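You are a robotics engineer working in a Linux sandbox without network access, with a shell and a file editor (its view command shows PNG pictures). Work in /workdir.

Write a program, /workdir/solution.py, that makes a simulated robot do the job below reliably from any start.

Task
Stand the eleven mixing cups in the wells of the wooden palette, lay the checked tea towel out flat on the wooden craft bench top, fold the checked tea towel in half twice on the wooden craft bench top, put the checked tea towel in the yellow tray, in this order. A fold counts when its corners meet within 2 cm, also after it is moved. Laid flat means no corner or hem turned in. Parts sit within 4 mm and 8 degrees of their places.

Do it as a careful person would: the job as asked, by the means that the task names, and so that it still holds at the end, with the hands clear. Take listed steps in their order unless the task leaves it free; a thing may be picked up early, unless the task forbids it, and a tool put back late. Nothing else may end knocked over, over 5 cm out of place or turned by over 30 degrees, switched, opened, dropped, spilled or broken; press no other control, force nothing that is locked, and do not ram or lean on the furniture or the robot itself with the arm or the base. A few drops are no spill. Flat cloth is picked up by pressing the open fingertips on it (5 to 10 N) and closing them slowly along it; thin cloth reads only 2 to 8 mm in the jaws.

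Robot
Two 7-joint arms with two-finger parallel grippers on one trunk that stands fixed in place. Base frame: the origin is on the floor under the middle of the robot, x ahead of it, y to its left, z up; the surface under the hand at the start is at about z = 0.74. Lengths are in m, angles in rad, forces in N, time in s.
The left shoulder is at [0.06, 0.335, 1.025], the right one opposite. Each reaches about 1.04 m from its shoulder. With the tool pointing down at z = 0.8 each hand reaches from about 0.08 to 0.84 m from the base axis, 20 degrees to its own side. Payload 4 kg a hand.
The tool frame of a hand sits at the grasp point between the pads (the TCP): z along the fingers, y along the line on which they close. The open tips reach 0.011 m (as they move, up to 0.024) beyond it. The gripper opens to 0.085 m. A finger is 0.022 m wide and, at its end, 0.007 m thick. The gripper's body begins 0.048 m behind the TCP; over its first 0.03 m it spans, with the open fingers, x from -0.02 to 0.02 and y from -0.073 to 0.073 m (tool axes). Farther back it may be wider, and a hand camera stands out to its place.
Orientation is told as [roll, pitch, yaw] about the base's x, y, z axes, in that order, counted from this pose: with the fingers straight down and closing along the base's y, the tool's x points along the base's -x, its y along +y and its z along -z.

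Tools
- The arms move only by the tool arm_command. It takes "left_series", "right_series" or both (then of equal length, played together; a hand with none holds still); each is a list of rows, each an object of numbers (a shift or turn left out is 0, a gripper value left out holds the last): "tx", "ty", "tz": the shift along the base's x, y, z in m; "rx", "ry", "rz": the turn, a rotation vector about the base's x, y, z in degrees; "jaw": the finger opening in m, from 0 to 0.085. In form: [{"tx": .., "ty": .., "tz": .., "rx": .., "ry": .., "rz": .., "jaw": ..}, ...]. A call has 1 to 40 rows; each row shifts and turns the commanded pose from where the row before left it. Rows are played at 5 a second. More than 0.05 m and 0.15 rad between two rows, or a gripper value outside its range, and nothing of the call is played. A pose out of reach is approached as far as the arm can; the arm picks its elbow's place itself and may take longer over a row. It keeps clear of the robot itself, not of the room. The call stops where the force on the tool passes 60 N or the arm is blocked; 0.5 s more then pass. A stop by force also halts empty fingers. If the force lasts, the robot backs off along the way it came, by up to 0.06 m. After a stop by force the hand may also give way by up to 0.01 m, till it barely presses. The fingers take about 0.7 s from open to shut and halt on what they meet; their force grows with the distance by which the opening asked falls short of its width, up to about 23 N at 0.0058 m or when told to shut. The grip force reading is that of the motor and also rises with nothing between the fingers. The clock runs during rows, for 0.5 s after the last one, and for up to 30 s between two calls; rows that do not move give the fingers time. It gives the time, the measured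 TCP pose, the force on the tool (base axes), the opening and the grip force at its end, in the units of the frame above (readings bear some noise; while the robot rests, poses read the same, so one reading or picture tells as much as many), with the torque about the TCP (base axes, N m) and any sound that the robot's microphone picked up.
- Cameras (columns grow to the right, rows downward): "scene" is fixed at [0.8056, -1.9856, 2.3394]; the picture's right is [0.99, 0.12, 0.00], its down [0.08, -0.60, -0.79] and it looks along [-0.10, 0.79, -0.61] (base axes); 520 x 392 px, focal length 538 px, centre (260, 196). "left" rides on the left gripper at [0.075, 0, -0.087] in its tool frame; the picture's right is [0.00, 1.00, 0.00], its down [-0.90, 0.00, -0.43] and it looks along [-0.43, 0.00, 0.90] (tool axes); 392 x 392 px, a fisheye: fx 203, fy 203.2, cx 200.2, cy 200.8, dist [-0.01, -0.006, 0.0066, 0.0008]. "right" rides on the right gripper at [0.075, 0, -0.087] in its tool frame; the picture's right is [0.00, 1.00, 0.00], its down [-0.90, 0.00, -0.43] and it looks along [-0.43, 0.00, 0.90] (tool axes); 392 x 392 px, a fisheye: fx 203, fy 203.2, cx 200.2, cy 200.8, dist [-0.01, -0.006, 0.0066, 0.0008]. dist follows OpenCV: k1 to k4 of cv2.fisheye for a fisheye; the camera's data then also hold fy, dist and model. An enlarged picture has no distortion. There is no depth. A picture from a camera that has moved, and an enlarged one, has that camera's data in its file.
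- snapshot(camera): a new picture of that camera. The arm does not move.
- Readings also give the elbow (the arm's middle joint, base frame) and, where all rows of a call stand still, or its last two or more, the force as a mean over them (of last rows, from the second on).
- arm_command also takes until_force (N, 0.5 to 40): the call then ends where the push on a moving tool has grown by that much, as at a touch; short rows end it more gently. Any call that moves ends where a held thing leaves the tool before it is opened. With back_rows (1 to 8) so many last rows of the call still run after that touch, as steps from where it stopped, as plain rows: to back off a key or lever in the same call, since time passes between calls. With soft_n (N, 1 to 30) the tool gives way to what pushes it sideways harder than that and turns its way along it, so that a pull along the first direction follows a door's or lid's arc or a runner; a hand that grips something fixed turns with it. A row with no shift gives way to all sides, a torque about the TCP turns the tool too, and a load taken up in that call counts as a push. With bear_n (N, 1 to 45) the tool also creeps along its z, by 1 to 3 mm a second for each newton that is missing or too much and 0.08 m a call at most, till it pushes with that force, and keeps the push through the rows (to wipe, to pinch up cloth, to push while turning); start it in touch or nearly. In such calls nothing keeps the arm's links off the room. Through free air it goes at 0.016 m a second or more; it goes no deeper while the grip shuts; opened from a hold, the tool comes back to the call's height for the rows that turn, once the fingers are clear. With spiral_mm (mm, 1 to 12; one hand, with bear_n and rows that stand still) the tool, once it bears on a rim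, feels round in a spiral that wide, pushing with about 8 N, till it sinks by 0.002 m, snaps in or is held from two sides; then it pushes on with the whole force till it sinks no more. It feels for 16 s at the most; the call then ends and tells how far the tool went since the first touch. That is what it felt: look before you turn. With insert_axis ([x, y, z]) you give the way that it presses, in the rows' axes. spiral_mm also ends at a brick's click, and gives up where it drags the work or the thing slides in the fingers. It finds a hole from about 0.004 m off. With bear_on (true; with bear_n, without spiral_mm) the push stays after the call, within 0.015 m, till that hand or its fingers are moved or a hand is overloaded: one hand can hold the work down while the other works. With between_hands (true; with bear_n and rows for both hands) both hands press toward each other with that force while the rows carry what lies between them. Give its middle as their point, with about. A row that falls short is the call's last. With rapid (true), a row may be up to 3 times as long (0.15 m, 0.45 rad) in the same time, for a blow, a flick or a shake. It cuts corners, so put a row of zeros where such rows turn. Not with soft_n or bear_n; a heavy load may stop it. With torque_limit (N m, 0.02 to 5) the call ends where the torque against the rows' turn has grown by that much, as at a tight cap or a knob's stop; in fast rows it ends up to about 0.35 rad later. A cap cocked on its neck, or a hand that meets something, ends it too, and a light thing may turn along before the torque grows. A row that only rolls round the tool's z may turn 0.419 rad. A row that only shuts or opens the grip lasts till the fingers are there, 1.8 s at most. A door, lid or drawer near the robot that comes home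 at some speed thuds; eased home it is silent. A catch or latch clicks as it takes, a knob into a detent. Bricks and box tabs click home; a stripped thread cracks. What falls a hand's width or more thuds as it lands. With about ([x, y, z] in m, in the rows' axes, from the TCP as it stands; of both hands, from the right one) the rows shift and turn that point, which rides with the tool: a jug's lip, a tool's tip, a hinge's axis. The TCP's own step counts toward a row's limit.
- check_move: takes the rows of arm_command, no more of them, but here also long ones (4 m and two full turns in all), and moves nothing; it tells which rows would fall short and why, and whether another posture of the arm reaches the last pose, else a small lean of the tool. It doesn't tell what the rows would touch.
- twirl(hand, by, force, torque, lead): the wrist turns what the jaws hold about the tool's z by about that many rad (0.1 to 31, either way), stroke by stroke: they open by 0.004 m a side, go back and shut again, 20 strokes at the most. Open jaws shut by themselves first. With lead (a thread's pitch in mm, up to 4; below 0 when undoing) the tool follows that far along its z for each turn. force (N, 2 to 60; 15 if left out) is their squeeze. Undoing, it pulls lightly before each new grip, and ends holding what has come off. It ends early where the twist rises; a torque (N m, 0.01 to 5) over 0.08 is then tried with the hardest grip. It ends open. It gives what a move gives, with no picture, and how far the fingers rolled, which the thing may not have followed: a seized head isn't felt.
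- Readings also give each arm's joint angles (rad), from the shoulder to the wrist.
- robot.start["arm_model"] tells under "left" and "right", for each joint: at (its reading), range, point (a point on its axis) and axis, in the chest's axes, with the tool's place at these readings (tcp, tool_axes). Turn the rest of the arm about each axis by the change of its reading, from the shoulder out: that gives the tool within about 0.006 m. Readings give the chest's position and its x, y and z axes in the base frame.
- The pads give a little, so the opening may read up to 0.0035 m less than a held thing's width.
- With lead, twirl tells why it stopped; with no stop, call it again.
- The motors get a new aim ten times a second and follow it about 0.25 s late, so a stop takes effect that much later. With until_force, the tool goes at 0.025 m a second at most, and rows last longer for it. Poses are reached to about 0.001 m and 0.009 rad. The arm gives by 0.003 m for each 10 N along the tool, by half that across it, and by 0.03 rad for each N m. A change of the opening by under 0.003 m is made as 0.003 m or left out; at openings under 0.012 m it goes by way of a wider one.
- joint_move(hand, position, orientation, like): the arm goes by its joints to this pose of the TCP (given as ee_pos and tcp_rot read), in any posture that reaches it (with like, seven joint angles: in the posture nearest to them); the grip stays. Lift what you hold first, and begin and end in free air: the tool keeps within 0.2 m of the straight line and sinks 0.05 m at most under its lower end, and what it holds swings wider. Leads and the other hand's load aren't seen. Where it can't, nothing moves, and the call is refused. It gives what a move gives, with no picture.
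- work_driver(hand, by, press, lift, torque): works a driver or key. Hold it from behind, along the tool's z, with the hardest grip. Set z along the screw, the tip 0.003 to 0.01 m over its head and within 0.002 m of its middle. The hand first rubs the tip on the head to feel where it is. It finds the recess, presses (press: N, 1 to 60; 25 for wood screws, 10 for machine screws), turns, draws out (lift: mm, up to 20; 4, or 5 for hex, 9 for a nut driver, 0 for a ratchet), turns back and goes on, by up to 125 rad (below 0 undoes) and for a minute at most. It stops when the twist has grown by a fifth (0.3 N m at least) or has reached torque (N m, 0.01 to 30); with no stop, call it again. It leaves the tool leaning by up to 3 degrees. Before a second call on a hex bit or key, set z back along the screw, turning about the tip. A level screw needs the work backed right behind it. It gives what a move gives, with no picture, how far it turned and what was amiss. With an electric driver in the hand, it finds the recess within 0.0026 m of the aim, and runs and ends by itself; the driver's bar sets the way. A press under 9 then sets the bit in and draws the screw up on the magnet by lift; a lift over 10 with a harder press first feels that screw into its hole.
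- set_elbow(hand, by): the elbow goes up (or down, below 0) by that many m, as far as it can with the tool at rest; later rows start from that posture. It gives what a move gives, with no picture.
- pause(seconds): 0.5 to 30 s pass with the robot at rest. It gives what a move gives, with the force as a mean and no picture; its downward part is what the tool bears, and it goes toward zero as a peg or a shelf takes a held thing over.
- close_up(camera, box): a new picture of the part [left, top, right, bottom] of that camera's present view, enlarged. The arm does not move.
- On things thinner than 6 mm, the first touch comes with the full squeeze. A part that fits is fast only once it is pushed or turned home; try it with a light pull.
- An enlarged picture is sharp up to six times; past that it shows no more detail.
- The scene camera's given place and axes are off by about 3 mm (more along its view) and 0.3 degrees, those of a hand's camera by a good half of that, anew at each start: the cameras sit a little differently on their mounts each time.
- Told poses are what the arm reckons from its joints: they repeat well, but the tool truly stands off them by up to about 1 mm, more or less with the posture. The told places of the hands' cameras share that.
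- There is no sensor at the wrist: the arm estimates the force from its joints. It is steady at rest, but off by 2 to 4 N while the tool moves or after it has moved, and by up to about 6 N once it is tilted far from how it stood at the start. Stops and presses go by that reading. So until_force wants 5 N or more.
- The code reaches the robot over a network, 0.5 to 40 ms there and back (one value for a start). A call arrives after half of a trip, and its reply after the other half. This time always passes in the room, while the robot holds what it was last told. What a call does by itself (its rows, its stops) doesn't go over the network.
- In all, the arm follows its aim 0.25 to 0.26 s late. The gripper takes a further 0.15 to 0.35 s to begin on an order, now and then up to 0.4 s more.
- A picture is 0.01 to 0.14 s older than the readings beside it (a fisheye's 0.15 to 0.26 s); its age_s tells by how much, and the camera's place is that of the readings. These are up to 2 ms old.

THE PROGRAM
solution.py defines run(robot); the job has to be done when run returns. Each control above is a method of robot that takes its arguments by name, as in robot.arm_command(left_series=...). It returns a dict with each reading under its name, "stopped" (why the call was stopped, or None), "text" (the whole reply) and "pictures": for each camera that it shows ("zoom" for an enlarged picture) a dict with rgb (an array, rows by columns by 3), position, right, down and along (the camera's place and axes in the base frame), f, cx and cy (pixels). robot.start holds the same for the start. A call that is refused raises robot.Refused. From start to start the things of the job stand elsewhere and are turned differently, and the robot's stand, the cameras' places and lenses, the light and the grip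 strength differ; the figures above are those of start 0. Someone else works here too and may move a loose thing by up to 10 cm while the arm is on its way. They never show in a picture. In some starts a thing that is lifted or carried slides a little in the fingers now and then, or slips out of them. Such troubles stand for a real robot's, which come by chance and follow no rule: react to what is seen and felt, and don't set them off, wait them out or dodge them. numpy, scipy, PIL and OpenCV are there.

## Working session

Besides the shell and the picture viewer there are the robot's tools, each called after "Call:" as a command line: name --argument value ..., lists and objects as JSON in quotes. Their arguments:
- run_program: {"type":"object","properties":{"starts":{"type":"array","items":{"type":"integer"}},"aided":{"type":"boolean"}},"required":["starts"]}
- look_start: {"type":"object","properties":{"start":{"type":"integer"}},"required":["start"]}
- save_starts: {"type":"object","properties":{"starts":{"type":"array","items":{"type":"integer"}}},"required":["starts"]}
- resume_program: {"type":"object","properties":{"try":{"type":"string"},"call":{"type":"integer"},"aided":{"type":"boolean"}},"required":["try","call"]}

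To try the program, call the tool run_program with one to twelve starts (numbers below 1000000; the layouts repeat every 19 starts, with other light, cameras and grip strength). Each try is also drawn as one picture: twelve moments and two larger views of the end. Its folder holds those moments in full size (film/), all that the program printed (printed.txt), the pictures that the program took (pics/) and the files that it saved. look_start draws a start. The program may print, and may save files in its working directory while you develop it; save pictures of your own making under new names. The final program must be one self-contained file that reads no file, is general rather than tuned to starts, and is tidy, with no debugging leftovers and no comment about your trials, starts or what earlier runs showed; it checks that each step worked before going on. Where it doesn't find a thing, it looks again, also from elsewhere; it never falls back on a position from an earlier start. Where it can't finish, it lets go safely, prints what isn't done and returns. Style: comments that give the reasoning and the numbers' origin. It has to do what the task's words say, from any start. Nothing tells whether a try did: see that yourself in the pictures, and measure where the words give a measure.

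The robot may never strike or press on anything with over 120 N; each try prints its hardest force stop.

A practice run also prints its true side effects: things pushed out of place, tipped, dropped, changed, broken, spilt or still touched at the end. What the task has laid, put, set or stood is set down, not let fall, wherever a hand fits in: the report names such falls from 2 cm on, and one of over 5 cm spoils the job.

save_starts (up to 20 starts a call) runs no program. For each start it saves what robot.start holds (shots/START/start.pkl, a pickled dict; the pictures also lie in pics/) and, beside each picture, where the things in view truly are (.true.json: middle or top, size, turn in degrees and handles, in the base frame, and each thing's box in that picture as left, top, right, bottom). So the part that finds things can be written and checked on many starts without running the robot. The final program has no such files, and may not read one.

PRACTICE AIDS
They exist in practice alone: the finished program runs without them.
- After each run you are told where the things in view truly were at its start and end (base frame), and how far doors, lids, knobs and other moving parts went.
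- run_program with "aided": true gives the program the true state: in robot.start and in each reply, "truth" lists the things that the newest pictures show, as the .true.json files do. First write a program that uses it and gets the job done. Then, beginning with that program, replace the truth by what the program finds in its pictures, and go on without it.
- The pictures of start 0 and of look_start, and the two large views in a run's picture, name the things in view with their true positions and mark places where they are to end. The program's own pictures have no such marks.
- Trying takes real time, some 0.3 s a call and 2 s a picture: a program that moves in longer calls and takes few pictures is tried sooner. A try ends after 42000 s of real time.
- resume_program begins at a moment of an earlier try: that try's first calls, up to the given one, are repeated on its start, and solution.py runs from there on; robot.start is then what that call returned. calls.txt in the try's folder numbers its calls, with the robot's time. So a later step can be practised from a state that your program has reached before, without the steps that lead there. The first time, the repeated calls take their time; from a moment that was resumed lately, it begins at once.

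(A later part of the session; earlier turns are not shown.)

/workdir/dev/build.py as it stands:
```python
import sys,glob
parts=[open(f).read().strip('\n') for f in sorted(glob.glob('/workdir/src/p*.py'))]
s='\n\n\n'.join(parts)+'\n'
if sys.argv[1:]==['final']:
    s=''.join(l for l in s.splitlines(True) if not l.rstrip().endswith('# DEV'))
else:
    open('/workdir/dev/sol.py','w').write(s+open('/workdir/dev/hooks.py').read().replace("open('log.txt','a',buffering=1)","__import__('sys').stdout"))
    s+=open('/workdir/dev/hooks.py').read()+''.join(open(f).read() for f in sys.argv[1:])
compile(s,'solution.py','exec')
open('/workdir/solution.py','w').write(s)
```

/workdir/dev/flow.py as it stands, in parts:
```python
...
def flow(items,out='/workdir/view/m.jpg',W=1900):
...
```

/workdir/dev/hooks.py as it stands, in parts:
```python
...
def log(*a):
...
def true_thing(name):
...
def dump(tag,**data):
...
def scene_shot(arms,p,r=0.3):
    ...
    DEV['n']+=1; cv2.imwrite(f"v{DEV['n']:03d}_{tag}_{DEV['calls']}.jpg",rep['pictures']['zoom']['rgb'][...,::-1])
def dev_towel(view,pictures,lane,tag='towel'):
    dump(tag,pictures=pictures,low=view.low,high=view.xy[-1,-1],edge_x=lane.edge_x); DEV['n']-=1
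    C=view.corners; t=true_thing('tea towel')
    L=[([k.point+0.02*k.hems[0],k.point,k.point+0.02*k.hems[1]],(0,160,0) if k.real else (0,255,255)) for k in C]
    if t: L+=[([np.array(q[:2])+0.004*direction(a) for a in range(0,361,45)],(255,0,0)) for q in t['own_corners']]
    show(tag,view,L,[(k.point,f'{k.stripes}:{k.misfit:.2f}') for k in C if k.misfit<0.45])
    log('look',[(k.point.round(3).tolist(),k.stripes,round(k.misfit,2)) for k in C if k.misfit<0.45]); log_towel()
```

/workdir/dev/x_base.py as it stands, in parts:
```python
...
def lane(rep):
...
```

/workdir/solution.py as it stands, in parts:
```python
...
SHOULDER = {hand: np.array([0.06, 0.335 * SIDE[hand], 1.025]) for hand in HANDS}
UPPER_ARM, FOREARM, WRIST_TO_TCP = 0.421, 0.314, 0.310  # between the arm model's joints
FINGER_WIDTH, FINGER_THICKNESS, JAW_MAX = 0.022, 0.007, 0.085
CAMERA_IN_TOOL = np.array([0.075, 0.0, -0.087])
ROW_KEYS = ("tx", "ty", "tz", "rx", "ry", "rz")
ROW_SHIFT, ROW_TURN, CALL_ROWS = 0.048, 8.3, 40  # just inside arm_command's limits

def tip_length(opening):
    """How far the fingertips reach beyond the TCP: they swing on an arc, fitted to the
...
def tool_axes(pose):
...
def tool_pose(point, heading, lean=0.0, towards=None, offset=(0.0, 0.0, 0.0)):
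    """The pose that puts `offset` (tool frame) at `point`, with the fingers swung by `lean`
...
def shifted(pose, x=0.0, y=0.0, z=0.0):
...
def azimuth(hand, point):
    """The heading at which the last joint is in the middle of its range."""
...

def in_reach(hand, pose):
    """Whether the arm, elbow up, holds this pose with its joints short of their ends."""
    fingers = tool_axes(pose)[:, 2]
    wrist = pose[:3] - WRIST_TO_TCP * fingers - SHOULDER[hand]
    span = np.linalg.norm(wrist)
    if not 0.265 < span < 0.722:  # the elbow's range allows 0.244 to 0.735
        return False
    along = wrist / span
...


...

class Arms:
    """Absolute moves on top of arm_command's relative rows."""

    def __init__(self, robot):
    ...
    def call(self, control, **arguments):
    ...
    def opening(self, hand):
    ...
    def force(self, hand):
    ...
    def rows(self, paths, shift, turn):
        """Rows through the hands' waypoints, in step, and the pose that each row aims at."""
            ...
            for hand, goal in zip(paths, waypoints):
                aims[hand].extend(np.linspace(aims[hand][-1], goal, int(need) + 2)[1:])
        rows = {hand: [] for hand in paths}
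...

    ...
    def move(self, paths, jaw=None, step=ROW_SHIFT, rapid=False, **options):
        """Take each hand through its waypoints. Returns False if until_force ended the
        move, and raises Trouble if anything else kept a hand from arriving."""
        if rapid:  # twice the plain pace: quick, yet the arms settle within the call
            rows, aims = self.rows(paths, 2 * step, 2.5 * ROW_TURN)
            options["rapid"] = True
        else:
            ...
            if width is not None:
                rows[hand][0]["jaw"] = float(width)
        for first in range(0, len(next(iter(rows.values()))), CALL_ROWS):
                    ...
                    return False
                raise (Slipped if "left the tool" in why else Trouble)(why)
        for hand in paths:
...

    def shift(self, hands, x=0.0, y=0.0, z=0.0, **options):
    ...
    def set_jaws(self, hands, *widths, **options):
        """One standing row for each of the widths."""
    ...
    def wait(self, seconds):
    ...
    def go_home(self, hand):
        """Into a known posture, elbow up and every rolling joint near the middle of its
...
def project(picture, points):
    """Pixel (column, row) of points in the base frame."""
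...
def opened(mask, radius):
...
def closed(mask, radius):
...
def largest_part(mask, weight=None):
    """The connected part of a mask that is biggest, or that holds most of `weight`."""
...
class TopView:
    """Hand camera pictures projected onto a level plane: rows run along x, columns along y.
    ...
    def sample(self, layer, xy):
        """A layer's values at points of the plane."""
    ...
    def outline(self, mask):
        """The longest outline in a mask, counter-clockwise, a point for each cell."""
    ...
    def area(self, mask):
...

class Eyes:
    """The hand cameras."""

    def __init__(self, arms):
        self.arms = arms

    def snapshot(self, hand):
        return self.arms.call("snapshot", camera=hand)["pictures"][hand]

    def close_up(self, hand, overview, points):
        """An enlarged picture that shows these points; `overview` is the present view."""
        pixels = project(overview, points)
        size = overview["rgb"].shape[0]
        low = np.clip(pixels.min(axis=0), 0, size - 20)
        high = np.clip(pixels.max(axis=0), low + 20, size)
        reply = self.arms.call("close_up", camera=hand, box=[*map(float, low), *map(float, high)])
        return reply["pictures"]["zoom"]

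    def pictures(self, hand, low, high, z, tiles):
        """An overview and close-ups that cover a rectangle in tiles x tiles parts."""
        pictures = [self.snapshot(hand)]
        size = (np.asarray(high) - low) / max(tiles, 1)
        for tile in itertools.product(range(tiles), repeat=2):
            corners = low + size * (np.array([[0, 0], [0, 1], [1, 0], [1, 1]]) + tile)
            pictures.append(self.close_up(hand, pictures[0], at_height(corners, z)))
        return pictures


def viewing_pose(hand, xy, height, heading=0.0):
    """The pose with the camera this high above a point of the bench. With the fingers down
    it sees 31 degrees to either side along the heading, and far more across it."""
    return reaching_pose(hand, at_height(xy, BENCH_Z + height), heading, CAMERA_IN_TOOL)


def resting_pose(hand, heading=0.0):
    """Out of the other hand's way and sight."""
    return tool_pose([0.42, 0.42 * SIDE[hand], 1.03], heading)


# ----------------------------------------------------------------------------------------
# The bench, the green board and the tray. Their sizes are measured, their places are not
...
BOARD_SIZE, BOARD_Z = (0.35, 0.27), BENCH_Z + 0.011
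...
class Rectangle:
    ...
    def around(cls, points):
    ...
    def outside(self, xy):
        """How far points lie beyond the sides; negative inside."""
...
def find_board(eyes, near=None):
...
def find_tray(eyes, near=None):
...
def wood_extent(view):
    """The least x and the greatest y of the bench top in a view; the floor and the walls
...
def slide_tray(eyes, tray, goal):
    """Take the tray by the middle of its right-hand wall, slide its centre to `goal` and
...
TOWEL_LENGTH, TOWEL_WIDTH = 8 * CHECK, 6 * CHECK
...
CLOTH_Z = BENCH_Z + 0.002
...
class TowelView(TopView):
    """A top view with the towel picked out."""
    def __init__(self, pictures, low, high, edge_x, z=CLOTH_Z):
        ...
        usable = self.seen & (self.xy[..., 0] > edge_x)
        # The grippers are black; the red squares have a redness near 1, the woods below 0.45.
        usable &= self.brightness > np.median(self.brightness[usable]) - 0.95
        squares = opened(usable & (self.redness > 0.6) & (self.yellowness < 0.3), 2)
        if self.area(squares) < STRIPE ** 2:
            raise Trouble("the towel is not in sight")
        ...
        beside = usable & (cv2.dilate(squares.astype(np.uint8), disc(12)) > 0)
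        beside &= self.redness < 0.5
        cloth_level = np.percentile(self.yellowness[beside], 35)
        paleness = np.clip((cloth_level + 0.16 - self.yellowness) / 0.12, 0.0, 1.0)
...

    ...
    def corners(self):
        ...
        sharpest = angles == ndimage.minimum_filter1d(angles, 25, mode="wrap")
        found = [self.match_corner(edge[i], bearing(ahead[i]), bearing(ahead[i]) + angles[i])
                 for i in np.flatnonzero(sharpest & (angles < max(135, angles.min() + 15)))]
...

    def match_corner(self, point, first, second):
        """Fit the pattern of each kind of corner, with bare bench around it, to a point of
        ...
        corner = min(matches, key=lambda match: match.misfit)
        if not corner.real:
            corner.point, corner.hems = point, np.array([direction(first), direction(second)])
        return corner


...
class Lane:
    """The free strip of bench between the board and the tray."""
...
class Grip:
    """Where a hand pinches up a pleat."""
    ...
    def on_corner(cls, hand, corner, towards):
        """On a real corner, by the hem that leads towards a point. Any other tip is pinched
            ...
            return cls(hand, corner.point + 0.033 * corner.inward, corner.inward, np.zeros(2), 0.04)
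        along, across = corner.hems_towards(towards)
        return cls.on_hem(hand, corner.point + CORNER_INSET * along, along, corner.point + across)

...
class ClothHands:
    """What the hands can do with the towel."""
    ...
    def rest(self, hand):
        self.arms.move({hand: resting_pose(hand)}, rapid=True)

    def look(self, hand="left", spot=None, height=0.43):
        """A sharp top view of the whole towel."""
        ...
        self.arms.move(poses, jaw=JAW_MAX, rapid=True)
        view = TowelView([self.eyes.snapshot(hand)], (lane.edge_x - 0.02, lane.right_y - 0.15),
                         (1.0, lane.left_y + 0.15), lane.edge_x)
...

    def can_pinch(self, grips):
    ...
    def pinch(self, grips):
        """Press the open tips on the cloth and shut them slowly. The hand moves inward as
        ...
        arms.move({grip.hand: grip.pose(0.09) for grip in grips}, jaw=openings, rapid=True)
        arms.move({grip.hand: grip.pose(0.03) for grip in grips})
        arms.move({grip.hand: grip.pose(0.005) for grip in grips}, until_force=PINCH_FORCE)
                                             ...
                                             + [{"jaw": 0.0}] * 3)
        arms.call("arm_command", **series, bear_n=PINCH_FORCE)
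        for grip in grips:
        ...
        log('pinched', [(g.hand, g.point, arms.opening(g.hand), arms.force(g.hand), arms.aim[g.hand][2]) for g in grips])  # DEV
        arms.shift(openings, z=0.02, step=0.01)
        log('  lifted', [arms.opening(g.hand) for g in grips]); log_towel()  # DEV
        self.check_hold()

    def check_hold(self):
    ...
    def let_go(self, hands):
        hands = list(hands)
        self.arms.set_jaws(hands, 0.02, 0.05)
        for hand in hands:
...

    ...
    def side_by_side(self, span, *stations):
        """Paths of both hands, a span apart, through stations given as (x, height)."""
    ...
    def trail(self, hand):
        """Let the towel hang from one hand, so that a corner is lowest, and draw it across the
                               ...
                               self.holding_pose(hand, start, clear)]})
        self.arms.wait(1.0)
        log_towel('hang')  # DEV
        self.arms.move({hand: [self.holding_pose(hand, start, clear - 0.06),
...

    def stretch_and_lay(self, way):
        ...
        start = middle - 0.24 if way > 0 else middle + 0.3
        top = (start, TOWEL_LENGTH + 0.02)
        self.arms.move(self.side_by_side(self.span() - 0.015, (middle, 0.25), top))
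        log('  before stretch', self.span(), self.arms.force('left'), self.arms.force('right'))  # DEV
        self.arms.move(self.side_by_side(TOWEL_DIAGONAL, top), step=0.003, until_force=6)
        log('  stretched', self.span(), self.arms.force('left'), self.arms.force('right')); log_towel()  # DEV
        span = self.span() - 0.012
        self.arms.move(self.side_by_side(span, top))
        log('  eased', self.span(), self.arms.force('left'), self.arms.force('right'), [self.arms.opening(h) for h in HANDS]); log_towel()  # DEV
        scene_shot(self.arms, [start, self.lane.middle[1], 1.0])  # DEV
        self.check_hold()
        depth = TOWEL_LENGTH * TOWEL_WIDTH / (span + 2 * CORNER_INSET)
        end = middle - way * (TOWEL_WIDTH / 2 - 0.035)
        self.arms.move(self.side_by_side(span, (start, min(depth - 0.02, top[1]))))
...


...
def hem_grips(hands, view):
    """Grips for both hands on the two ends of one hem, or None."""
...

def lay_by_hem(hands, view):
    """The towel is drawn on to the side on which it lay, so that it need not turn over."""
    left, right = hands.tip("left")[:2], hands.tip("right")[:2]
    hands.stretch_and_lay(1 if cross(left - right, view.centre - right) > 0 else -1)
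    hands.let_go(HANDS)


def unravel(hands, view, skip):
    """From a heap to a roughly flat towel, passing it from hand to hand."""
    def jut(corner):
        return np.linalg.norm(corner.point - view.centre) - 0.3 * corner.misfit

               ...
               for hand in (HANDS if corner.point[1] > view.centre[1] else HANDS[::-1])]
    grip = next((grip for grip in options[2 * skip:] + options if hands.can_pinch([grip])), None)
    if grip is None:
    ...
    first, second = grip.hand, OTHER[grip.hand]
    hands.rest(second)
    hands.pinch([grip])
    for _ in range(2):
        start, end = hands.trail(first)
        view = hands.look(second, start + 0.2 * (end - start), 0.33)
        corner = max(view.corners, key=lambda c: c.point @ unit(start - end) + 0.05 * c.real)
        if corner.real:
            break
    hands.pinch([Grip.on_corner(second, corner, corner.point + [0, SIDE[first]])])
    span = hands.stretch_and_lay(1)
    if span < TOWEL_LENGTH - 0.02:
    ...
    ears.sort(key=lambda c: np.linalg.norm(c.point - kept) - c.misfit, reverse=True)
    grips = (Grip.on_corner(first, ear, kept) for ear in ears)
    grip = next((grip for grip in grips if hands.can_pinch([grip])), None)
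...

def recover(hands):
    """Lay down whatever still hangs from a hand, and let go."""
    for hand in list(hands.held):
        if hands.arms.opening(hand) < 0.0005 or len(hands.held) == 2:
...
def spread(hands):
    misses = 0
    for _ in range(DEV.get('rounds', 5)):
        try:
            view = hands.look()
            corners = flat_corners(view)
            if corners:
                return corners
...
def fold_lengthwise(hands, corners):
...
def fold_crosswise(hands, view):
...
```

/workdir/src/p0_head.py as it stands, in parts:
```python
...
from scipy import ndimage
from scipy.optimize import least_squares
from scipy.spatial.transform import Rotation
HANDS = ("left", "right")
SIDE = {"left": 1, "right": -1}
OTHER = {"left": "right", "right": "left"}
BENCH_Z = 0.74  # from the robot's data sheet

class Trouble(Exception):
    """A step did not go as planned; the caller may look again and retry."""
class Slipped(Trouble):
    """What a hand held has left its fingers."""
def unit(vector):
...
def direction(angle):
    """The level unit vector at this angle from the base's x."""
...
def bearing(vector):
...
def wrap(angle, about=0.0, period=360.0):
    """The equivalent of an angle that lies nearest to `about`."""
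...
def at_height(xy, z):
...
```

View /workdir/view/m.jpg

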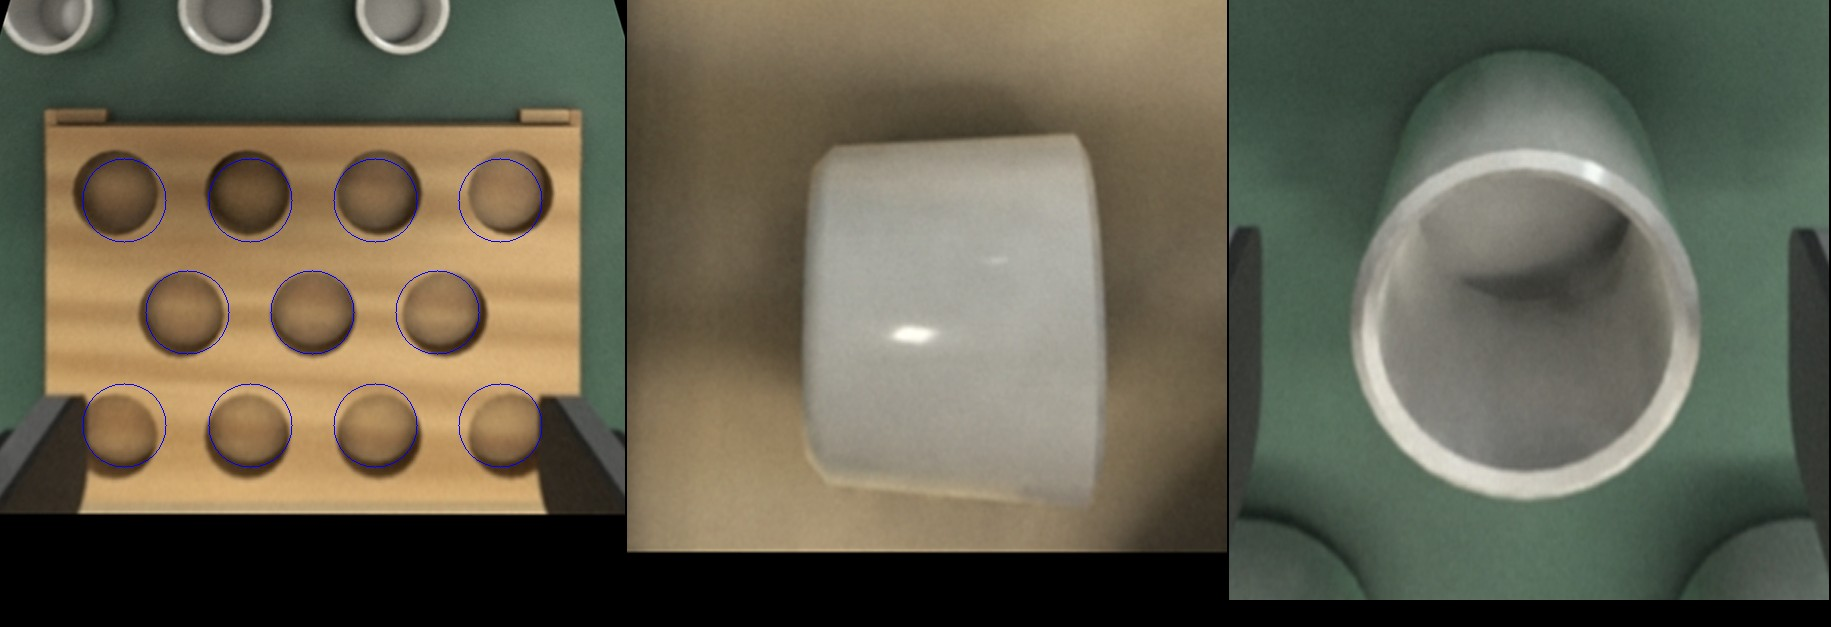

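```bash
cd /workdir
python3 - <<'E'
def sub(f,*pairs):
    f='/workdir/src/'+f; s=open(f).read()
    for a,b in zip(pairs[::2],pairs[1::2]):
        assert s.count(a)==1,(f,a,s.count(a)); s=s.replace(a,b)
    open(f,'w').write(s)
open('/workdir/dev/ed.py','w').write('''def sub(f,*pairs):
    import glob
    f=glob.glob('/workdir/src/'+f+'*')[0] if not f.startswith('dev') else '/workdir/'+f; s=open(f).read()
    for a,b in zip(pairs[::2],pairs[1::2]):
        if isinstance(a,tuple):
            assert s.count(a[0])==1,(f,a[0],s.count(a[0])); i=s.index(a[0]); j=s.index(a[1],i+1) if a[1] else len(s); s=s[:i]+b+s[j:]
        else:
            assert s.count(a)==1,(f,a,s.count(a)); s=s.replace(a,b)
    open(f,'w').write(s)
''')
E
cd dev; python3 - <<'E'
from ed import sub
sub('p1',('def in_reach','class Arms'),'''def wrist_offset(hand, pose):
    return pose[:3] - WRIST_TO_TCP * tool_axes(pose)[:, 2] - SHOULDER[hand]


def in_reach(hand, pose):
    """Whether the arm, elbow up, holds this pose with its joints short of their ends."""
    wrist = wrist_offset(hand, pose)
    span, along = np.linalg.norm(wrist), unit(wrist)
    if not WRIST_SPANS[0] < span < WRIST_SPANS[1]:
        return False
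    cosine = (UPPER_ARM ** 2 + span ** 2 - FOREARM ** 2) / (2 * UPPER_ARM * span)
    upward = unit(UP - along[2] * along)
    elbow = UPPER_ARM * (cosine * along + np.sqrt(1 - cosine ** 2) * upward)
    return unit(wrist - elbow) @ tool_axes(pose)[:, 2] > np.cos(1.9)  # joint 6 ends at 2.04 rad


def drawn_in(hand, pose):
    """The nearest pose that the elbow's range allows: the straight way between two poses in
    reach may leave it."""
    wrist = wrist_offset(hand, pose)
    return shifted(pose, *(unit(wrist) * np.clip(np.linalg.norm(wrist), *WRIST_SPANS) - wrist))


def reaching_pose(hand, point, heading, offset):
    """A pose in free air, leaning away from the shoulder no more than the reach demands."""
    for lean in sorted(range(-40, 65, 5), key=abs):
        pose = tool_pose(point, heading, lean, azimuth(hand, point), offset)
        if in_reach(hand, pose):
            return pose
    raise Trouble(f"the {hand} hand cannot reach {np.round(point, 2)}")


''',
"FINGER_WIDTH, FINGER_THICKNESS, JAW_MAX","WRIST_SPANS = 0.265, 0.722  # shoulder to wrist; the elbow's range allows 0.244 to 0.735\nFINGER_WIDTH, FINGER_THICKNESS, JAW_MAX",
"                aims[hand].extend(np.linspace(aims[hand][-1], goal, int(need) + 2)[1:])",
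"                poses = np.linspace(aims[hand][-1], goal, int(need) + 2)[1:]\n                aims[hand].extend(drawn_in(hand, pose) for pose in poses)",
"0.048, 8.3, 40  # just inside","0.04, 8.3, 40  # inside",
"rows, aims = self.rows(paths, 2 * step, 2.5 * ROW_TURN)","rows, aims = self.rows(paths, 2.5 * step, 2.5 * ROW_TURN)",
"# twice the plain pace: quick,","# quick,",
'''                raise (Slipped''','''                raise (Slipped''',
'''                rows[hand][0]["jaw"] = float(width)''','''                rows[hand][0]["jaw"] = float(width)''')
sub('p0','BENCH_Z = 0.74','UP = np.array([0.0, 0.0, 1.0])\nBENCH_Z = 0.74','import least_squares','import least_squares, minimize')
sub('p2',('class Eyes','def viewing_pose'),'''class Eyes:
    """The hand cameras."""

    def __init__(self, arms):
        self.arms = arms
        self.mount_error = {hand: np.zeros(3) for hand in HANDS}  # in the tool frame
        self.last = {}  # each camera's last snapshot, and the pose that it was taken at
        for hand in HANDS:
            self.snapshot(hand)

    def corrected(self, hand, picture):
        error = tool_axes(self.arms.pose(hand)) @ self.mount_error[hand]
        return dict(picture, position=np.asarray(picture["position"]) - error)

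    def snapshot(self, hand):
        picture = self.corrected(hand, self.arms.call("snapshot", camera=hand)["pictures"][hand])
        self.last[hand] = picture, self.arms.pose(hand)
        return picture

    def close_up(self, hand, low, high, z):
        """An enlarged picture of a level rectangle. The camera rides on the tool, so any
        earlier snapshot tells where in the present view that lies."""
        (picture, then), now = self.last[hand], self.arms.pose(hand)
        corners = at_height(list(itertools.product(*zip(low, high))), z)
        in_tool = (corners - now[:3]) @ tool_axes(now)
        pixels = project(picture, then[:3] + in_tool @ tool_axes(then).T)
        size = picture["rgb"].shape[0]
        first = np.clip(pixels.min(axis=0), 0, size - 20)
        last = np.clip(pixels.max(axis=0), first + 20, size)
        reply = self.arms.call("close_up", camera=hand, box=[*first.tolist(), *last.tolist()])
        return self.corrected(hand, reply["pictures"]["zoom"])

    def tiles(self, hand, low, high, z, count=2):
        """Close-ups that cover a level rectangle in count x count parts."""
        size = np.subtract(high, low) / count
        return [self.close_up(hand, low + size * tile, low + size * tile + size, z)
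                for tile in itertools.product(range(count), repeat=2)]


''')
sub('p6',"""        # The grippers are black; the red squares have a redness near 1, the woods below 0.45.
        usable &= self.brightness > np.median(self.brightness[usable]) - 0.95
        squares = opened(usable & (self.redness > 0.6) & (self.yellowness < 0.3), 2)
""","""        usable &= self.brightness > np.median(self.brightness[usable]) - 0.95  # no grippers
        # Wood is no more red than yellow; the squares are by 0.8, or by 0.5 when blurred.
        squares = opened(usable & (self.redness - self.yellowness > 0.35), 2)
""","        beside &= self.redness < 0.5\n","        beside &= ~squares\n",
"""        found = [self.match_corner(""","""        sharpest &= self.sample(ndimage.distance_transform_edt(self.seen), edge) > 6
        found = [self.match_corner(""")
sub('p7',("        view = TowelView([self.eyes.snapshot(hand)]","        dev_towel"),'''        pictures = [self.eyes.snapshot(hand)]
        view = TowelView(pictures, (lane.edge_x - 0.02, lane.right_y - 0.15),
                         (1.0, lane.left_y + 0.15), lane.edge_x)
        low, high = view.edge.min(axis=0) - 0.025, view.edge.max(axis=0) + 0.025
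        pictures += self.eyes.tiles(hand, low, high, CLOTH_Z)
        view = TowelView(pictures, low, high, lane.edge_x)
''',
("        if not corner.real:","        along, across ="),'''        if not corner.real:
            return dev_tip_grip(hand, corner)  # DEV
''',
("        arms.move({grip.hand: grip.pose(0.03)","        arms.call(\"arm_command\", **series"),'''        arms.move({grip.hand: [grip.pose(0.025), grip.pose(0.012), grip.pose(0.005)]
                   for grip in grips})
        steps = 8
        series = {}
        for grip in grips:
            x, y = map(float, grip.inward * grip.opening / 2 / steps)
            # A row without any shift would wait a second for the fingers.
            closing = [{"jaw": width, "tx": x, "ty": y, "tz": -0.0001}
                       for width in np.linspace(grip.opening, 0, steps + 1)[1:].tolist()]
            series[f"{grip.hand}_series"] = [{"jaw": grip.opening}] * 3 + closing + [{"jaw": 0}] * 3
''',
"        end = middle - way * (TOWEL","        end = middle + way * (TOWEL",
"        arms.shift(openings, z=0.02, step=0.01)","        arms.shift(openings, z=0.03, step=0.016)",
"        scene_shot(self.arms, [start, self.lane.middle[1], 1.0])  # DEV\n","",
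"        self.arms.wait(1.0)\n","",
"step=0.003, until_force=6","step=0.005, until_force=6",
("        self.arms.move(self.side_by_side(span, top))","        self.check_hold()\n        depth"),"",
"        self.arms.set_jaws(hands, 0.02, 0.05)","        self.arms.set_jaws(hands, 0.05)",
"        top = (start, TOWEL_LENGTH + 0.02)","        top = (start, TOWEL_LENGTH)",
)
sub('p8',("    for _ in range(2):\n        start, end","    span = hands.stretch"),'''    start, end = hands.trail(first)
    view = hands.look(second, start + 0.3 * (end - start), 0.33)
    last = sorted(view.corners, key=lambda c: c.point @ unit(end - start) - 0.05 * c.real)
    hands.pinch([first_in_reach(hands, (
        Grip.on_corner(second, corner, corner.point + [0, SIDE[first]]) for corner in last[:2]))])
''',
("    grip = next((grip for grip in options[2","    first, second"),"    grip = first_in_reach(hands, options[2 * skip:] + options)\n",
("    grips = (Grip.on_corner(first, ear","    lay_by_hem(hands, view)\n\n\ndef recover"),"    hands.pinch([first_in_reach(hands, (Grip.on_corner(first, ear, kept) for ear in ears))])\n",
"def unravel(",'''def first_in_reach(hands, grips):
    for grip in grips:
        if hands.can_pinch([grip]):
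            return grip
    raise Trouble("no tip of the towel is within reach")


def unravel(''',
"    hands.rest(second)\n","    hands.rest(second)\n",
"- 0.3 * corner.misfit","- 0.15 * corner.misfit",
"            view = hands.look()\n","            view = hands.look()\n            dev_budget()  # DEV\n",
"            recover(hands)\n","            with contextlib.suppress(Trouble):\n                recover(hands)\n",
"        try:\n            view","        try:\n            recover(hands)\n            view",
"DEV.get('rounds', 5)","20")
sub('p8',"            with contextlib.suppress(Trouble):\n                recover(hands)\n","")
sub('p7',"        self.arms.move({hand: resting_pose(hand)}, rapid=True)","        self.arms.move({hand: resting_pose(hand, -90 * SIDE[hand])}, rapid=True)")
E
cd ..; cat > src/p4_cups_seen.py <<'E'
# ----------------------------------------------------------------------------------------
# Seeing the palette and the cups. All sizes were measured in top views.
# ----------------------------------------------------------------------------------------

PALETTE_SIZE, PALETTE_Z = (0.21, 0.148), BOARD_Z + 0.014
WELL_RADIUS, WELL_FLOOR_Z = 0.017, PALETTE_Z - 0.008
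# Three staggered rows, along the palette's long and short side.
WELLS = np.array([(0.052 * (i - (count - 1) / 2), 0.048 * row)
                  for row, count in ((-1, 4), (0, 3), (1, 4)) for i in range(count)])
CUP_HEIGHT, RIM_RADIUS, BASE_RADIUS = 0.026, 0.017, 0.0155
CIRCLE = direction(np.arange(0, 360, 7.5)).T


@dataclass
class Cup:
    centre: np.ndarray
    tilt: float = 0.0     # 0 standing, 90 lying, 180 upside down
    towards: float = 0.0  # the bearing of its mouth

    @property
    def axis(self):
        up, level = direction(self.tilt)
        return at_height(level * direction(self.towards), up)

    @property
    def height_above_support(self):
        """Of its centre."""
        up, level = np.abs(direction(self.tilt))
        return CUP_HEIGHT / 2 * up + BASE_RADIUS * level


def well_centres(palette):
    return palette.centre + WELLS @ palette.axes


def fit_wells(view, guess):
    """The palette's pose from the edges of its shaded wells, and how enlarged they look."""
    shade = cv2.GaussianBlur(view.brightness, (0, 0), 0.0006 / view.cell)

    def contrast(fit, gap):
        centres = fit[:2] + fit[3] * WELLS @ Rectangle(fit[:2], fit[2], PALETTE_SIZE).axes
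        inner, outer = (view.sample(shade, centres[:, None] + (fit[3] * WELL_RADIUS + d) * CIRCLE)
                        for d in (-gap, gap))
        return np.tanh((outer - inner) / 0.15).mean()

    fit = np.array([*guess.centre, guess.angle, 1.0])
    for gap in (0.005, 0.001):
        fit = climb(lambda fit, gap=gap: contrast(fit, gap), fit, [gap, gap, 400 * gap, 5 * gap])
    log('wells', fit, contrast(fit, 0.001))  # DEV
    if contrast(fit, 0.001) < 0.4:
        raise Trouble("the palette's wells were not found")
    return Rectangle(fit[:2], fit[2], PALETTE_SIZE), fit[3]


def palette_on(board, view):
    """Roughly: the largest patch of wood on the green board."""
    wood = (board.outside(view.xy) < -0.006) & (view.redness > 0.15) & (view.yellowness > 0.25)
    patch = largest_part(closed(opened(wood, 0.003 / view.cell), 0.02 / view.cell))
    if view.area(patch) < 0.5 * np.prod(PALETTE_SIZE):
        raise Trouble("the palette was not found")
    return Rectangle.around(view.outline(patch))


def calibrate(eyes, guess):
    """Find how the right camera sits on its mount, which may be off by more than a cup's
    1.5 mm of play in its well. Seen from opposite headings the palette is displaced by that
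    error in opposite ways, and it looks too large if the camera is lower than told."""
    seen = []
    for heading in (90, -90):
        eyes.arms.move({"right": viewing_pose("right", guess.centre, 0.22, heading)}, rapid=True)
        low, high = guess.centre - 0.11, guess.centre + 0.11
        pictures = [eyes.snapshot("right"), *eyes.tiles("right", low, high, PALETTE_Z)]
        dump('calib', pictures=pictures, guess=(guess.centre, guess.angle))  # DEV
        view = TopView(pictures, low, high, PALETTE_Z, 0.0005)
        seen.append(fit_wells(view, guess))
    (first, second), scales = zip(*seen)
    too_high = (view.eye[2] - PALETTE_Z) * (1 - 1 / np.mean(scales))
    error = at_height((second.centre - first.centre) / 2, too_high)
    eyes.mount_error["right"] += error @ tool_axes(eyes.arms.pose("right"))
    log('mount error', eyes.mount_error["right"])  # DEV
    return Rectangle((first.centre + second.centre) / 2, (first.angle + second.angle) / 2,
                     PALETTE_SIZE)
E
cat >> src/p0_head.py <<'E'


def climb(score, start, steps):
    """The parameters near `start` at which a score is highest; `steps` are the first strides."""
    simplex = np.vstack([np.zeros(len(steps)), np.eye(len(steps))])
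    best = minimize(lambda x: -score(start + x * steps), simplex[0], method="Nelder-Mead",
                    options={"initial_simplex": simplex, "xatol": 0.03, "fatol": 1.0})
    return start + best.x * steps
E
cat > src/p5_cups_job.py <<'E'
# ----------------------------------------------------------------------------------------
# Standing the cups in the wells, with the right hand
# ----------------------------------------------------------------------------------------

CUP_OPENING = 0.048    # 7 mm to spare on either side of the rim
CUP_RELEASE = 0.041    # no wider, for the neighbouring rims are only 18 mm away
# The pads close about a point 5 mm from the cup's centre towards its mouth, and the tips
# reach 7 mm past it. That keeps them 3 mm or more off the palette and the board.
GRIP_ON_AXIS = 0.005
GRIP_IN_TOOL = (0.0, 0.0, tip_length(2 * RIM_RADIUS) - 0.007)
LEAN_RANGE = -30, 60   # beyond these the camera or the gripper's body would touch the board


@dataclass
class CupGrip:
    cup: Cup
    heading: float
    lean: float
    righted: float = 0.0  # by how much its tilt is to be lessened

    @property
    def pose(self):
        return tool_pose(self.cup.centre + GRIP_ON_AXIS * self.cup.axis, self.heading, self.lean,
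                         offset=GRIP_IN_TOOL)

    @property
    def mouth_sign(self):
        """1 if the mouth points to the camera's side of the hand, else -1."""
        return 1 if abs(wrap(self.cup.towards - self.heading)) < 90 else -1

    def moved(self, xy, support_z, heading):
        """The same hold with the cup righted and resting somewhere else."""
        cup = Cup(None, self.cup.tilt - self.righted, self.cup.towards + heading - self.heading)
        cup.centre = at_height(xy, support_z + cup.height_above_support)
        return CupGrip(cup, heading, self.lean + self.mouth_sign * self.righted)


def plan_grip(cup, others, palette):
    """The best way to take a cup. One that does not stand is taken across its axis, so that
    leaning the hand rights it; the last 25 degrees it tips upright by itself."""
    standing = cup.tilt == 0
    middle = azimuth("right", cup.centre)
    headings = range(-90, 91, 15) if standing else wrap(cup.towards + np.array([0, 180]), middle)
    options = []
    for heading, lean in itertools.product(headings, range(LEAN_RANGE[0], 35, 5)):
        grip = CupGrip(cup, heading, lean)
        if abs(heading - middle) > 160 or not in_reach("right", grip.pose):
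            continue
        swing = LEAN_RANGE[1] - lean if grip.mouth_sign > 0 else lean - LEAN_RANGE[0]
        # If it cannot be righted in one go, it is laid on its side on the board.
        grip.righted = min(swing, cup.tilt if cup.tilt - swing < 25 else max(cup.tilt - 90, 0))
        # The backs of the open fingers, which are up to 11 mm thick at the height of a rim.
        backs = np.array([(x, y) for x in (-0.011, 0, 0.011) for y in (-0.035, 0.035)])
        backs = cup.centre[:2] + backs @ [direction(heading), direction(heading + 90)]
        gaps = [np.linalg.norm(backs - other.centre[:2], axis=1).min() - RIM_RADIUS
                for other in others]
        if palette.outside(cup.centre) > 0:
            gaps.append(palette.outside(backs).min())
        crowding = max(0.0, 0.006 - min(gaps, default=1.0))
        cost = (cup.tilt - grip.righted + lean ** 2 / 40 + 0.02 * abs(heading) + 4000 * crowding)
        options.append((cost, grip))
    if not options:
        raise Trouble("a cup is out of reach")
    return min(options, key=lambda option: option[0])[1]


def distance_to_way(points, start, end):
    along = unit(end - start)
    offsets = np.reshape(points, (-1, 2)) - start
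    passed = np.clip(offsets @ along, 0, np.linalg.norm(end - start))
    return np.linalg.norm(offsets - np.outer(passed, along), axis=1)


class CupHand:
    def __init__(self, eyes, board, palette):
        self.eyes, self.arms, self.board, self.palette = eyes, eyes.arms, board, palette
        self.cups = []  # all that are known and not in the hand

    def check_hold(self):
        if not 0.027 < self.arms.opening("right") < 0.037:
            raise Slipped("the hand holds no cup")

    def take(self, cup):
        """Look from just above the grip until the cup is seen where the hand aims; take it."""
        self.cups = [other for other in self.cups if other is not cup]
        grip = plan_grip(cup, self.cups, self.palette)
        for _ in range(4):
            aimed = grip.pose
            self.arms.move({"right": shifted(aimed, z=0.055)}, jaw=0.06, rapid=True)
            cup = look_at_cup(self.eyes, cup, self.board, self.palette)
            grip = plan_grip(cup, self.cups, self.palette)
            if np.all(np.abs(grip.pose - aimed) < [0.006, 0.006, 0.006, 16, 6, 6]):
                break
        log('take', grip)  # DEV
        self.arms.move({"right": shifted(grip.pose, z=0.035)}, jaw=CUP_OPENING)
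        if not self.arms.move({"right": grip.pose}, until_force=8):
            raise Trouble("a finger met something on its way down to a cup")
        self.arms.set_jaws(["right"], 0.036, 0.024)
        log('  holds', self.arms.opening('right'))  # DEV
        self.check_hold()
        return grip

    def carry(self, grip, goal):
        """Bring the held cup to just above its goal, as low as the things on the way allow, so
        that it has not far to fall if it slips."""
        near = distance_to_way([cup.centre[:2] for cup in self.cups],
                               grip.cup.centre[:2], goal.cup.centre[:2]) < 0.048
        tops = [cup.centre[2] + cup.height_above_support
                for cup in itertools.compress(self.cups, near)]
        height = max([PALETTE_Z, *tops]) + CUP_HEIGHT / 2 + (0.016 if grip.cup.tilt else 0.008)
        height = max(height, grip.cup.centre[2] + 0.014)
        up, over = (shifted(hold.pose, z=height - hold.cup.centre[2]) for hold in (grip, goal))
        self.arms.move({"right": up}, step=0.02)
        dev_inhand(self.eyes)  # DEV
        self.arms.move({"right": over}, step=0.03)
        dev_inhand(self.eyes)  # DEV
        self.check_hold()

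    def let_go(self):
        self.arms.set_jaws(["right"], CUP_RELEASE)
        self.arms.shift(["right"], z=0.05, step=0.02)

    def stand_in_well(self, grip, well):
        goal = grip.moved(well, WELL_FLOOR_Z, 0.0)
        self.carry(grip, goal)
        self.arms.move({"right": goal.pose}, step=0.004, until_force=6)
        log('  inserted', self.arms.pose('right') - goal.pose, self.arms.force('right'))  # DEV
        if self.arms.pose("right")[2] > goal.pose[2] + 0.004:  # it bears on the well's edge
            self.arms.set_jaws(["right"], 0.024, 0.024, bear_n=6, spiral_mm=5)
            log('  spiral', self.arms.readings['text'][-300:], self.arms.pose('right') - goal.pose)  # DEV
        self.let_go()
        self.cups.append(goal.cup)

    def set_on_board(self, grip):
        """At the spot with the most room around it."""
        steps = np.linspace(-0.5, 0.5, 25)
        spots = np.array(list(itertools.product(steps, steps))) * BOARD_SIZE
        spots = self.board.centre + spots @ self.board.axes
        room = [-self.board.outside(spots), self.palette.outside(spots)]
        room += [np.linalg.norm(spots - cup.centre[:2], axis=1) - RIM_RADIUS for cup in self.cups]
        goal = grip.moved(spots[np.argmax(np.min(room, axis=0))], BOARD_Z, -90.0)
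        self.carry(grip, goal)
        self.arms.move({"right": goal.pose}, step=0.004, until_force=6)
        log('  set down', goal, self.arms.pose('right') - goal.pose, self.arms.force('right'))  # DEV
        scene_shot(self.arms, goal.cup.centre, 0.2)  # DEV
        self.let_go()
        self.cups.append(goal.cup if goal.cup.tilt > 45 else Cup(goal.cup.centre))
E
cat >> dev/hooks.py <<'E'
import os as _os
START=int(_os.getcwd().split('start')[-1]) if 'start' in _os.getcwd() else -1
RNG=np.random.default_rng(abs(START))
class OutOfTime(Exception): pass
def dev_budget():
    if _time.time()-_T0>DEV.get('budget',1e9): raise OutOfTime()
def true_cups(): return [t for t in DEV['truth'] if 'mixing' in t['name']]
def dev_inhand(eyes):
    q=eyes.arms.pose('right'); c=q[:3]+tool_axes(q)@GRIP_IN_TOOL
    dump('inhand',pictures=[eyes.close_up('right',c[:2]-0.025,c[:2]+0.025,c[2])],pose=q)
    T=sorted(true_cups(),key=lambda t:np.linalg.norm(t['centre']-c))
    if T: log('  in hand',(T[0]['centre']-c).round(4),T[0]['tilt'])
E
cat > dev/y2.py <<'E'
def dev_tip_grip(hand,corner):
    st=DEV['style']; n=corner.inward; p=corner.point
    if st=='B': return Grip(hand,p+0.045*n,n,np.zeros(2),0.055)
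    w=dict(C=0.05,D=0.065)[st]
    t=direction(bearing(n)+90); t=t*np.sign(-t[1]*SIDE[hand])
    return Grip(hand,p+(w/2-0.005)*n,t,n,w)
def look_at_cup(eyes,cup,board,palette):
    c=cup.centre; P=[eyes.close_up('right',c[:2]-0.04,c[:2]+0.04,c[2])]
    t=min(true_cups(),key=lambda t:np.linalg.norm(t['centre']-c)); p=np.array(t['centre'])
    if t['tilt']<5: new=Cup(p)
    else:
        d=(p[:2]-board.centre); out=bearing(np.sign(d)*(np.abs(d)>np.array(BOARD_SIZE)/2)) if board.outside(p)>0 else cup.towards
        new=Cup(p,t['tilt'],wrap(t['yaw']+90,out,180) if t['tilt']>60 else out)
    dump('cup',pictures=P,guess=c,true=(new.centre,new.tilt,new.towards),board=(board.centre,board.angle),palette=(palette.centre,palette.angle))
    return new
def cups_test(arms,eyes):
    arms.move({'left':resting_pose('left')},rapid=True)
    board,view=find_board(eyes); pal=calibrate(eyes,palette_on(board,view)); log(pal,true_thing('palette'))
    def survey():
        arms.move({'right':viewing_pose('right',board.centre-[0.03,0],0.38,-90)},jaw=JAW_MAX,rapid=True)
        lo,hi=board.centre-[0.26,0.22],board.centre+[0.2,0.22]
        P=[eyes.snapshot('right')]; T=DEV['truth']; P+=eyes.tiles('right',lo,hi,0.777,3); DEV['truth']=T
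        dump('survey',pictures=P,board=(board.centre,board.angle),palette=(pal.centre,pal.angle))
        return [Cup(np.array(t['centre'])) for t in true_cups()]
    H=CupHand(eyes,board,pal); H.cups=survey(); W=well_centres(pal); W=W[np.lexsort((W[:,1],-W[:,0].round(2)))]
    for _ in range(20):
        dev_budget()
        loose=[c for c in H.cups if np.linalg.norm(W-c.centre[:2],axis=1).min()>0.003 or c.centre[2]>0.774]
        free=[w for w in W if all(np.linalg.norm(w-c.centre[:2])>0.03 for c in H.cups)]
        if not loose: break
        try:
            g=H.take(min(loose,key=lambda c:pal.outside(c.centre)+(board.outside(c.centre)>0)))
            if g.cup.tilt==0: H.stand_in_well(g,free[0])
            else: H.set_on_board(g)
        except Trouble as e:
            log('TROUBLE',e); H.let_go(); H.cups=survey()
    survey(); tp=true_thing('palette'); TW=well_centres(Rectangle(np.array(tp['centre'][:2]),tp['yaw'],PALETTE_SIZE))
    for t in true_cups(): d=np.array(t['centre'][:2])-TW; log('END',d[np.linalg.norm(d,axis=1).argmin()],t['centre'][2],t['tilt'])
def lane_test(arms,eyes,slide=True):
    board,view=find_board(eyes); ex=wood_extent(view)
    arms.move({'right':resting_pose('right',90)},rapid=True)
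    tray,view=find_tray(eyes)
    yb=board.corners[:,1].max(); dy=yb+0.51-tray.corners[:,1].min()
    if slide: tray=slide_tray(eyes,tray,tray.centre+[0,dy])
    return ClothHands(eyes,Lane(ex[0],yb,tray.corners[:,1].min()))
def towel_test(arms,eyes):
    hands=lane_test(arms,eyes)
    C=spread(hands); log('FLAT')
    fold_lengthwise(hands,C); v=hands.look()
    fold_crosswise(hands,v); v=hands.look()
def pinch_test(arms,eyes):
    hands=lane_test(arms,eyes,False)
    for i in range(99):
        dev_budget(); v=hands.look('right',height=0.36); DEV['style']='BCD'[i%3]
        C=sorted(v.corners,key=lambda c:-np.linalg.norm(c.point-v.centre)+RNG.normal()*0.02)
        g=first_in_reach(hands,(Grip.on_corner('right',c,v.centre) for c in C))
        try:
            hands.pinch([g]); arms.shift(['right'],*(0.3*(hands.lane.middle-v.centre)),z=0.1); hands.check_hold(); log('RESULT',DEV['style'],g.opening,'ok',arms.opening('right')); arms.shift(['right'],z=-0.1)
        except Trouble as e: log('RESULT',DEV['style'],g.opening,'fail',e)
        hands.let_go(['right'])
def run(robot):
    arms=Arms(robot); eyes=Eyes(arms)
    for h in HANDS[::-1]: arms.go_home(h)
    DEV['style']='BC'[START%2]; DEV['budget']=1200
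    try: (towel_test if START<19 else cups_test if START<38 else pinch_test)(arms,eyes)
    except (Trouble,OutOfTime) as e: log('END',repr(e))
E
python3 - <<'E'
import sys; sys.path.insert(0,'dev')
from ed import sub
sub('p8',"            dev_budget()  # DEV\n","","            grips = hem_grips(hands, view)\n","            grips = hem_grips(hands, view)\n            if not grips: dev_budget()  # DEV\n            if _time.time()-_T0 > DEV.get('budget',1e9)+500: dev_budget()  # DEV\n")
E
python3 dev/build.py dev/y2.py; python3 -m pyflakes solution.py 2>&1 | head
```

```text
python3.13: No module named pyflakes
```

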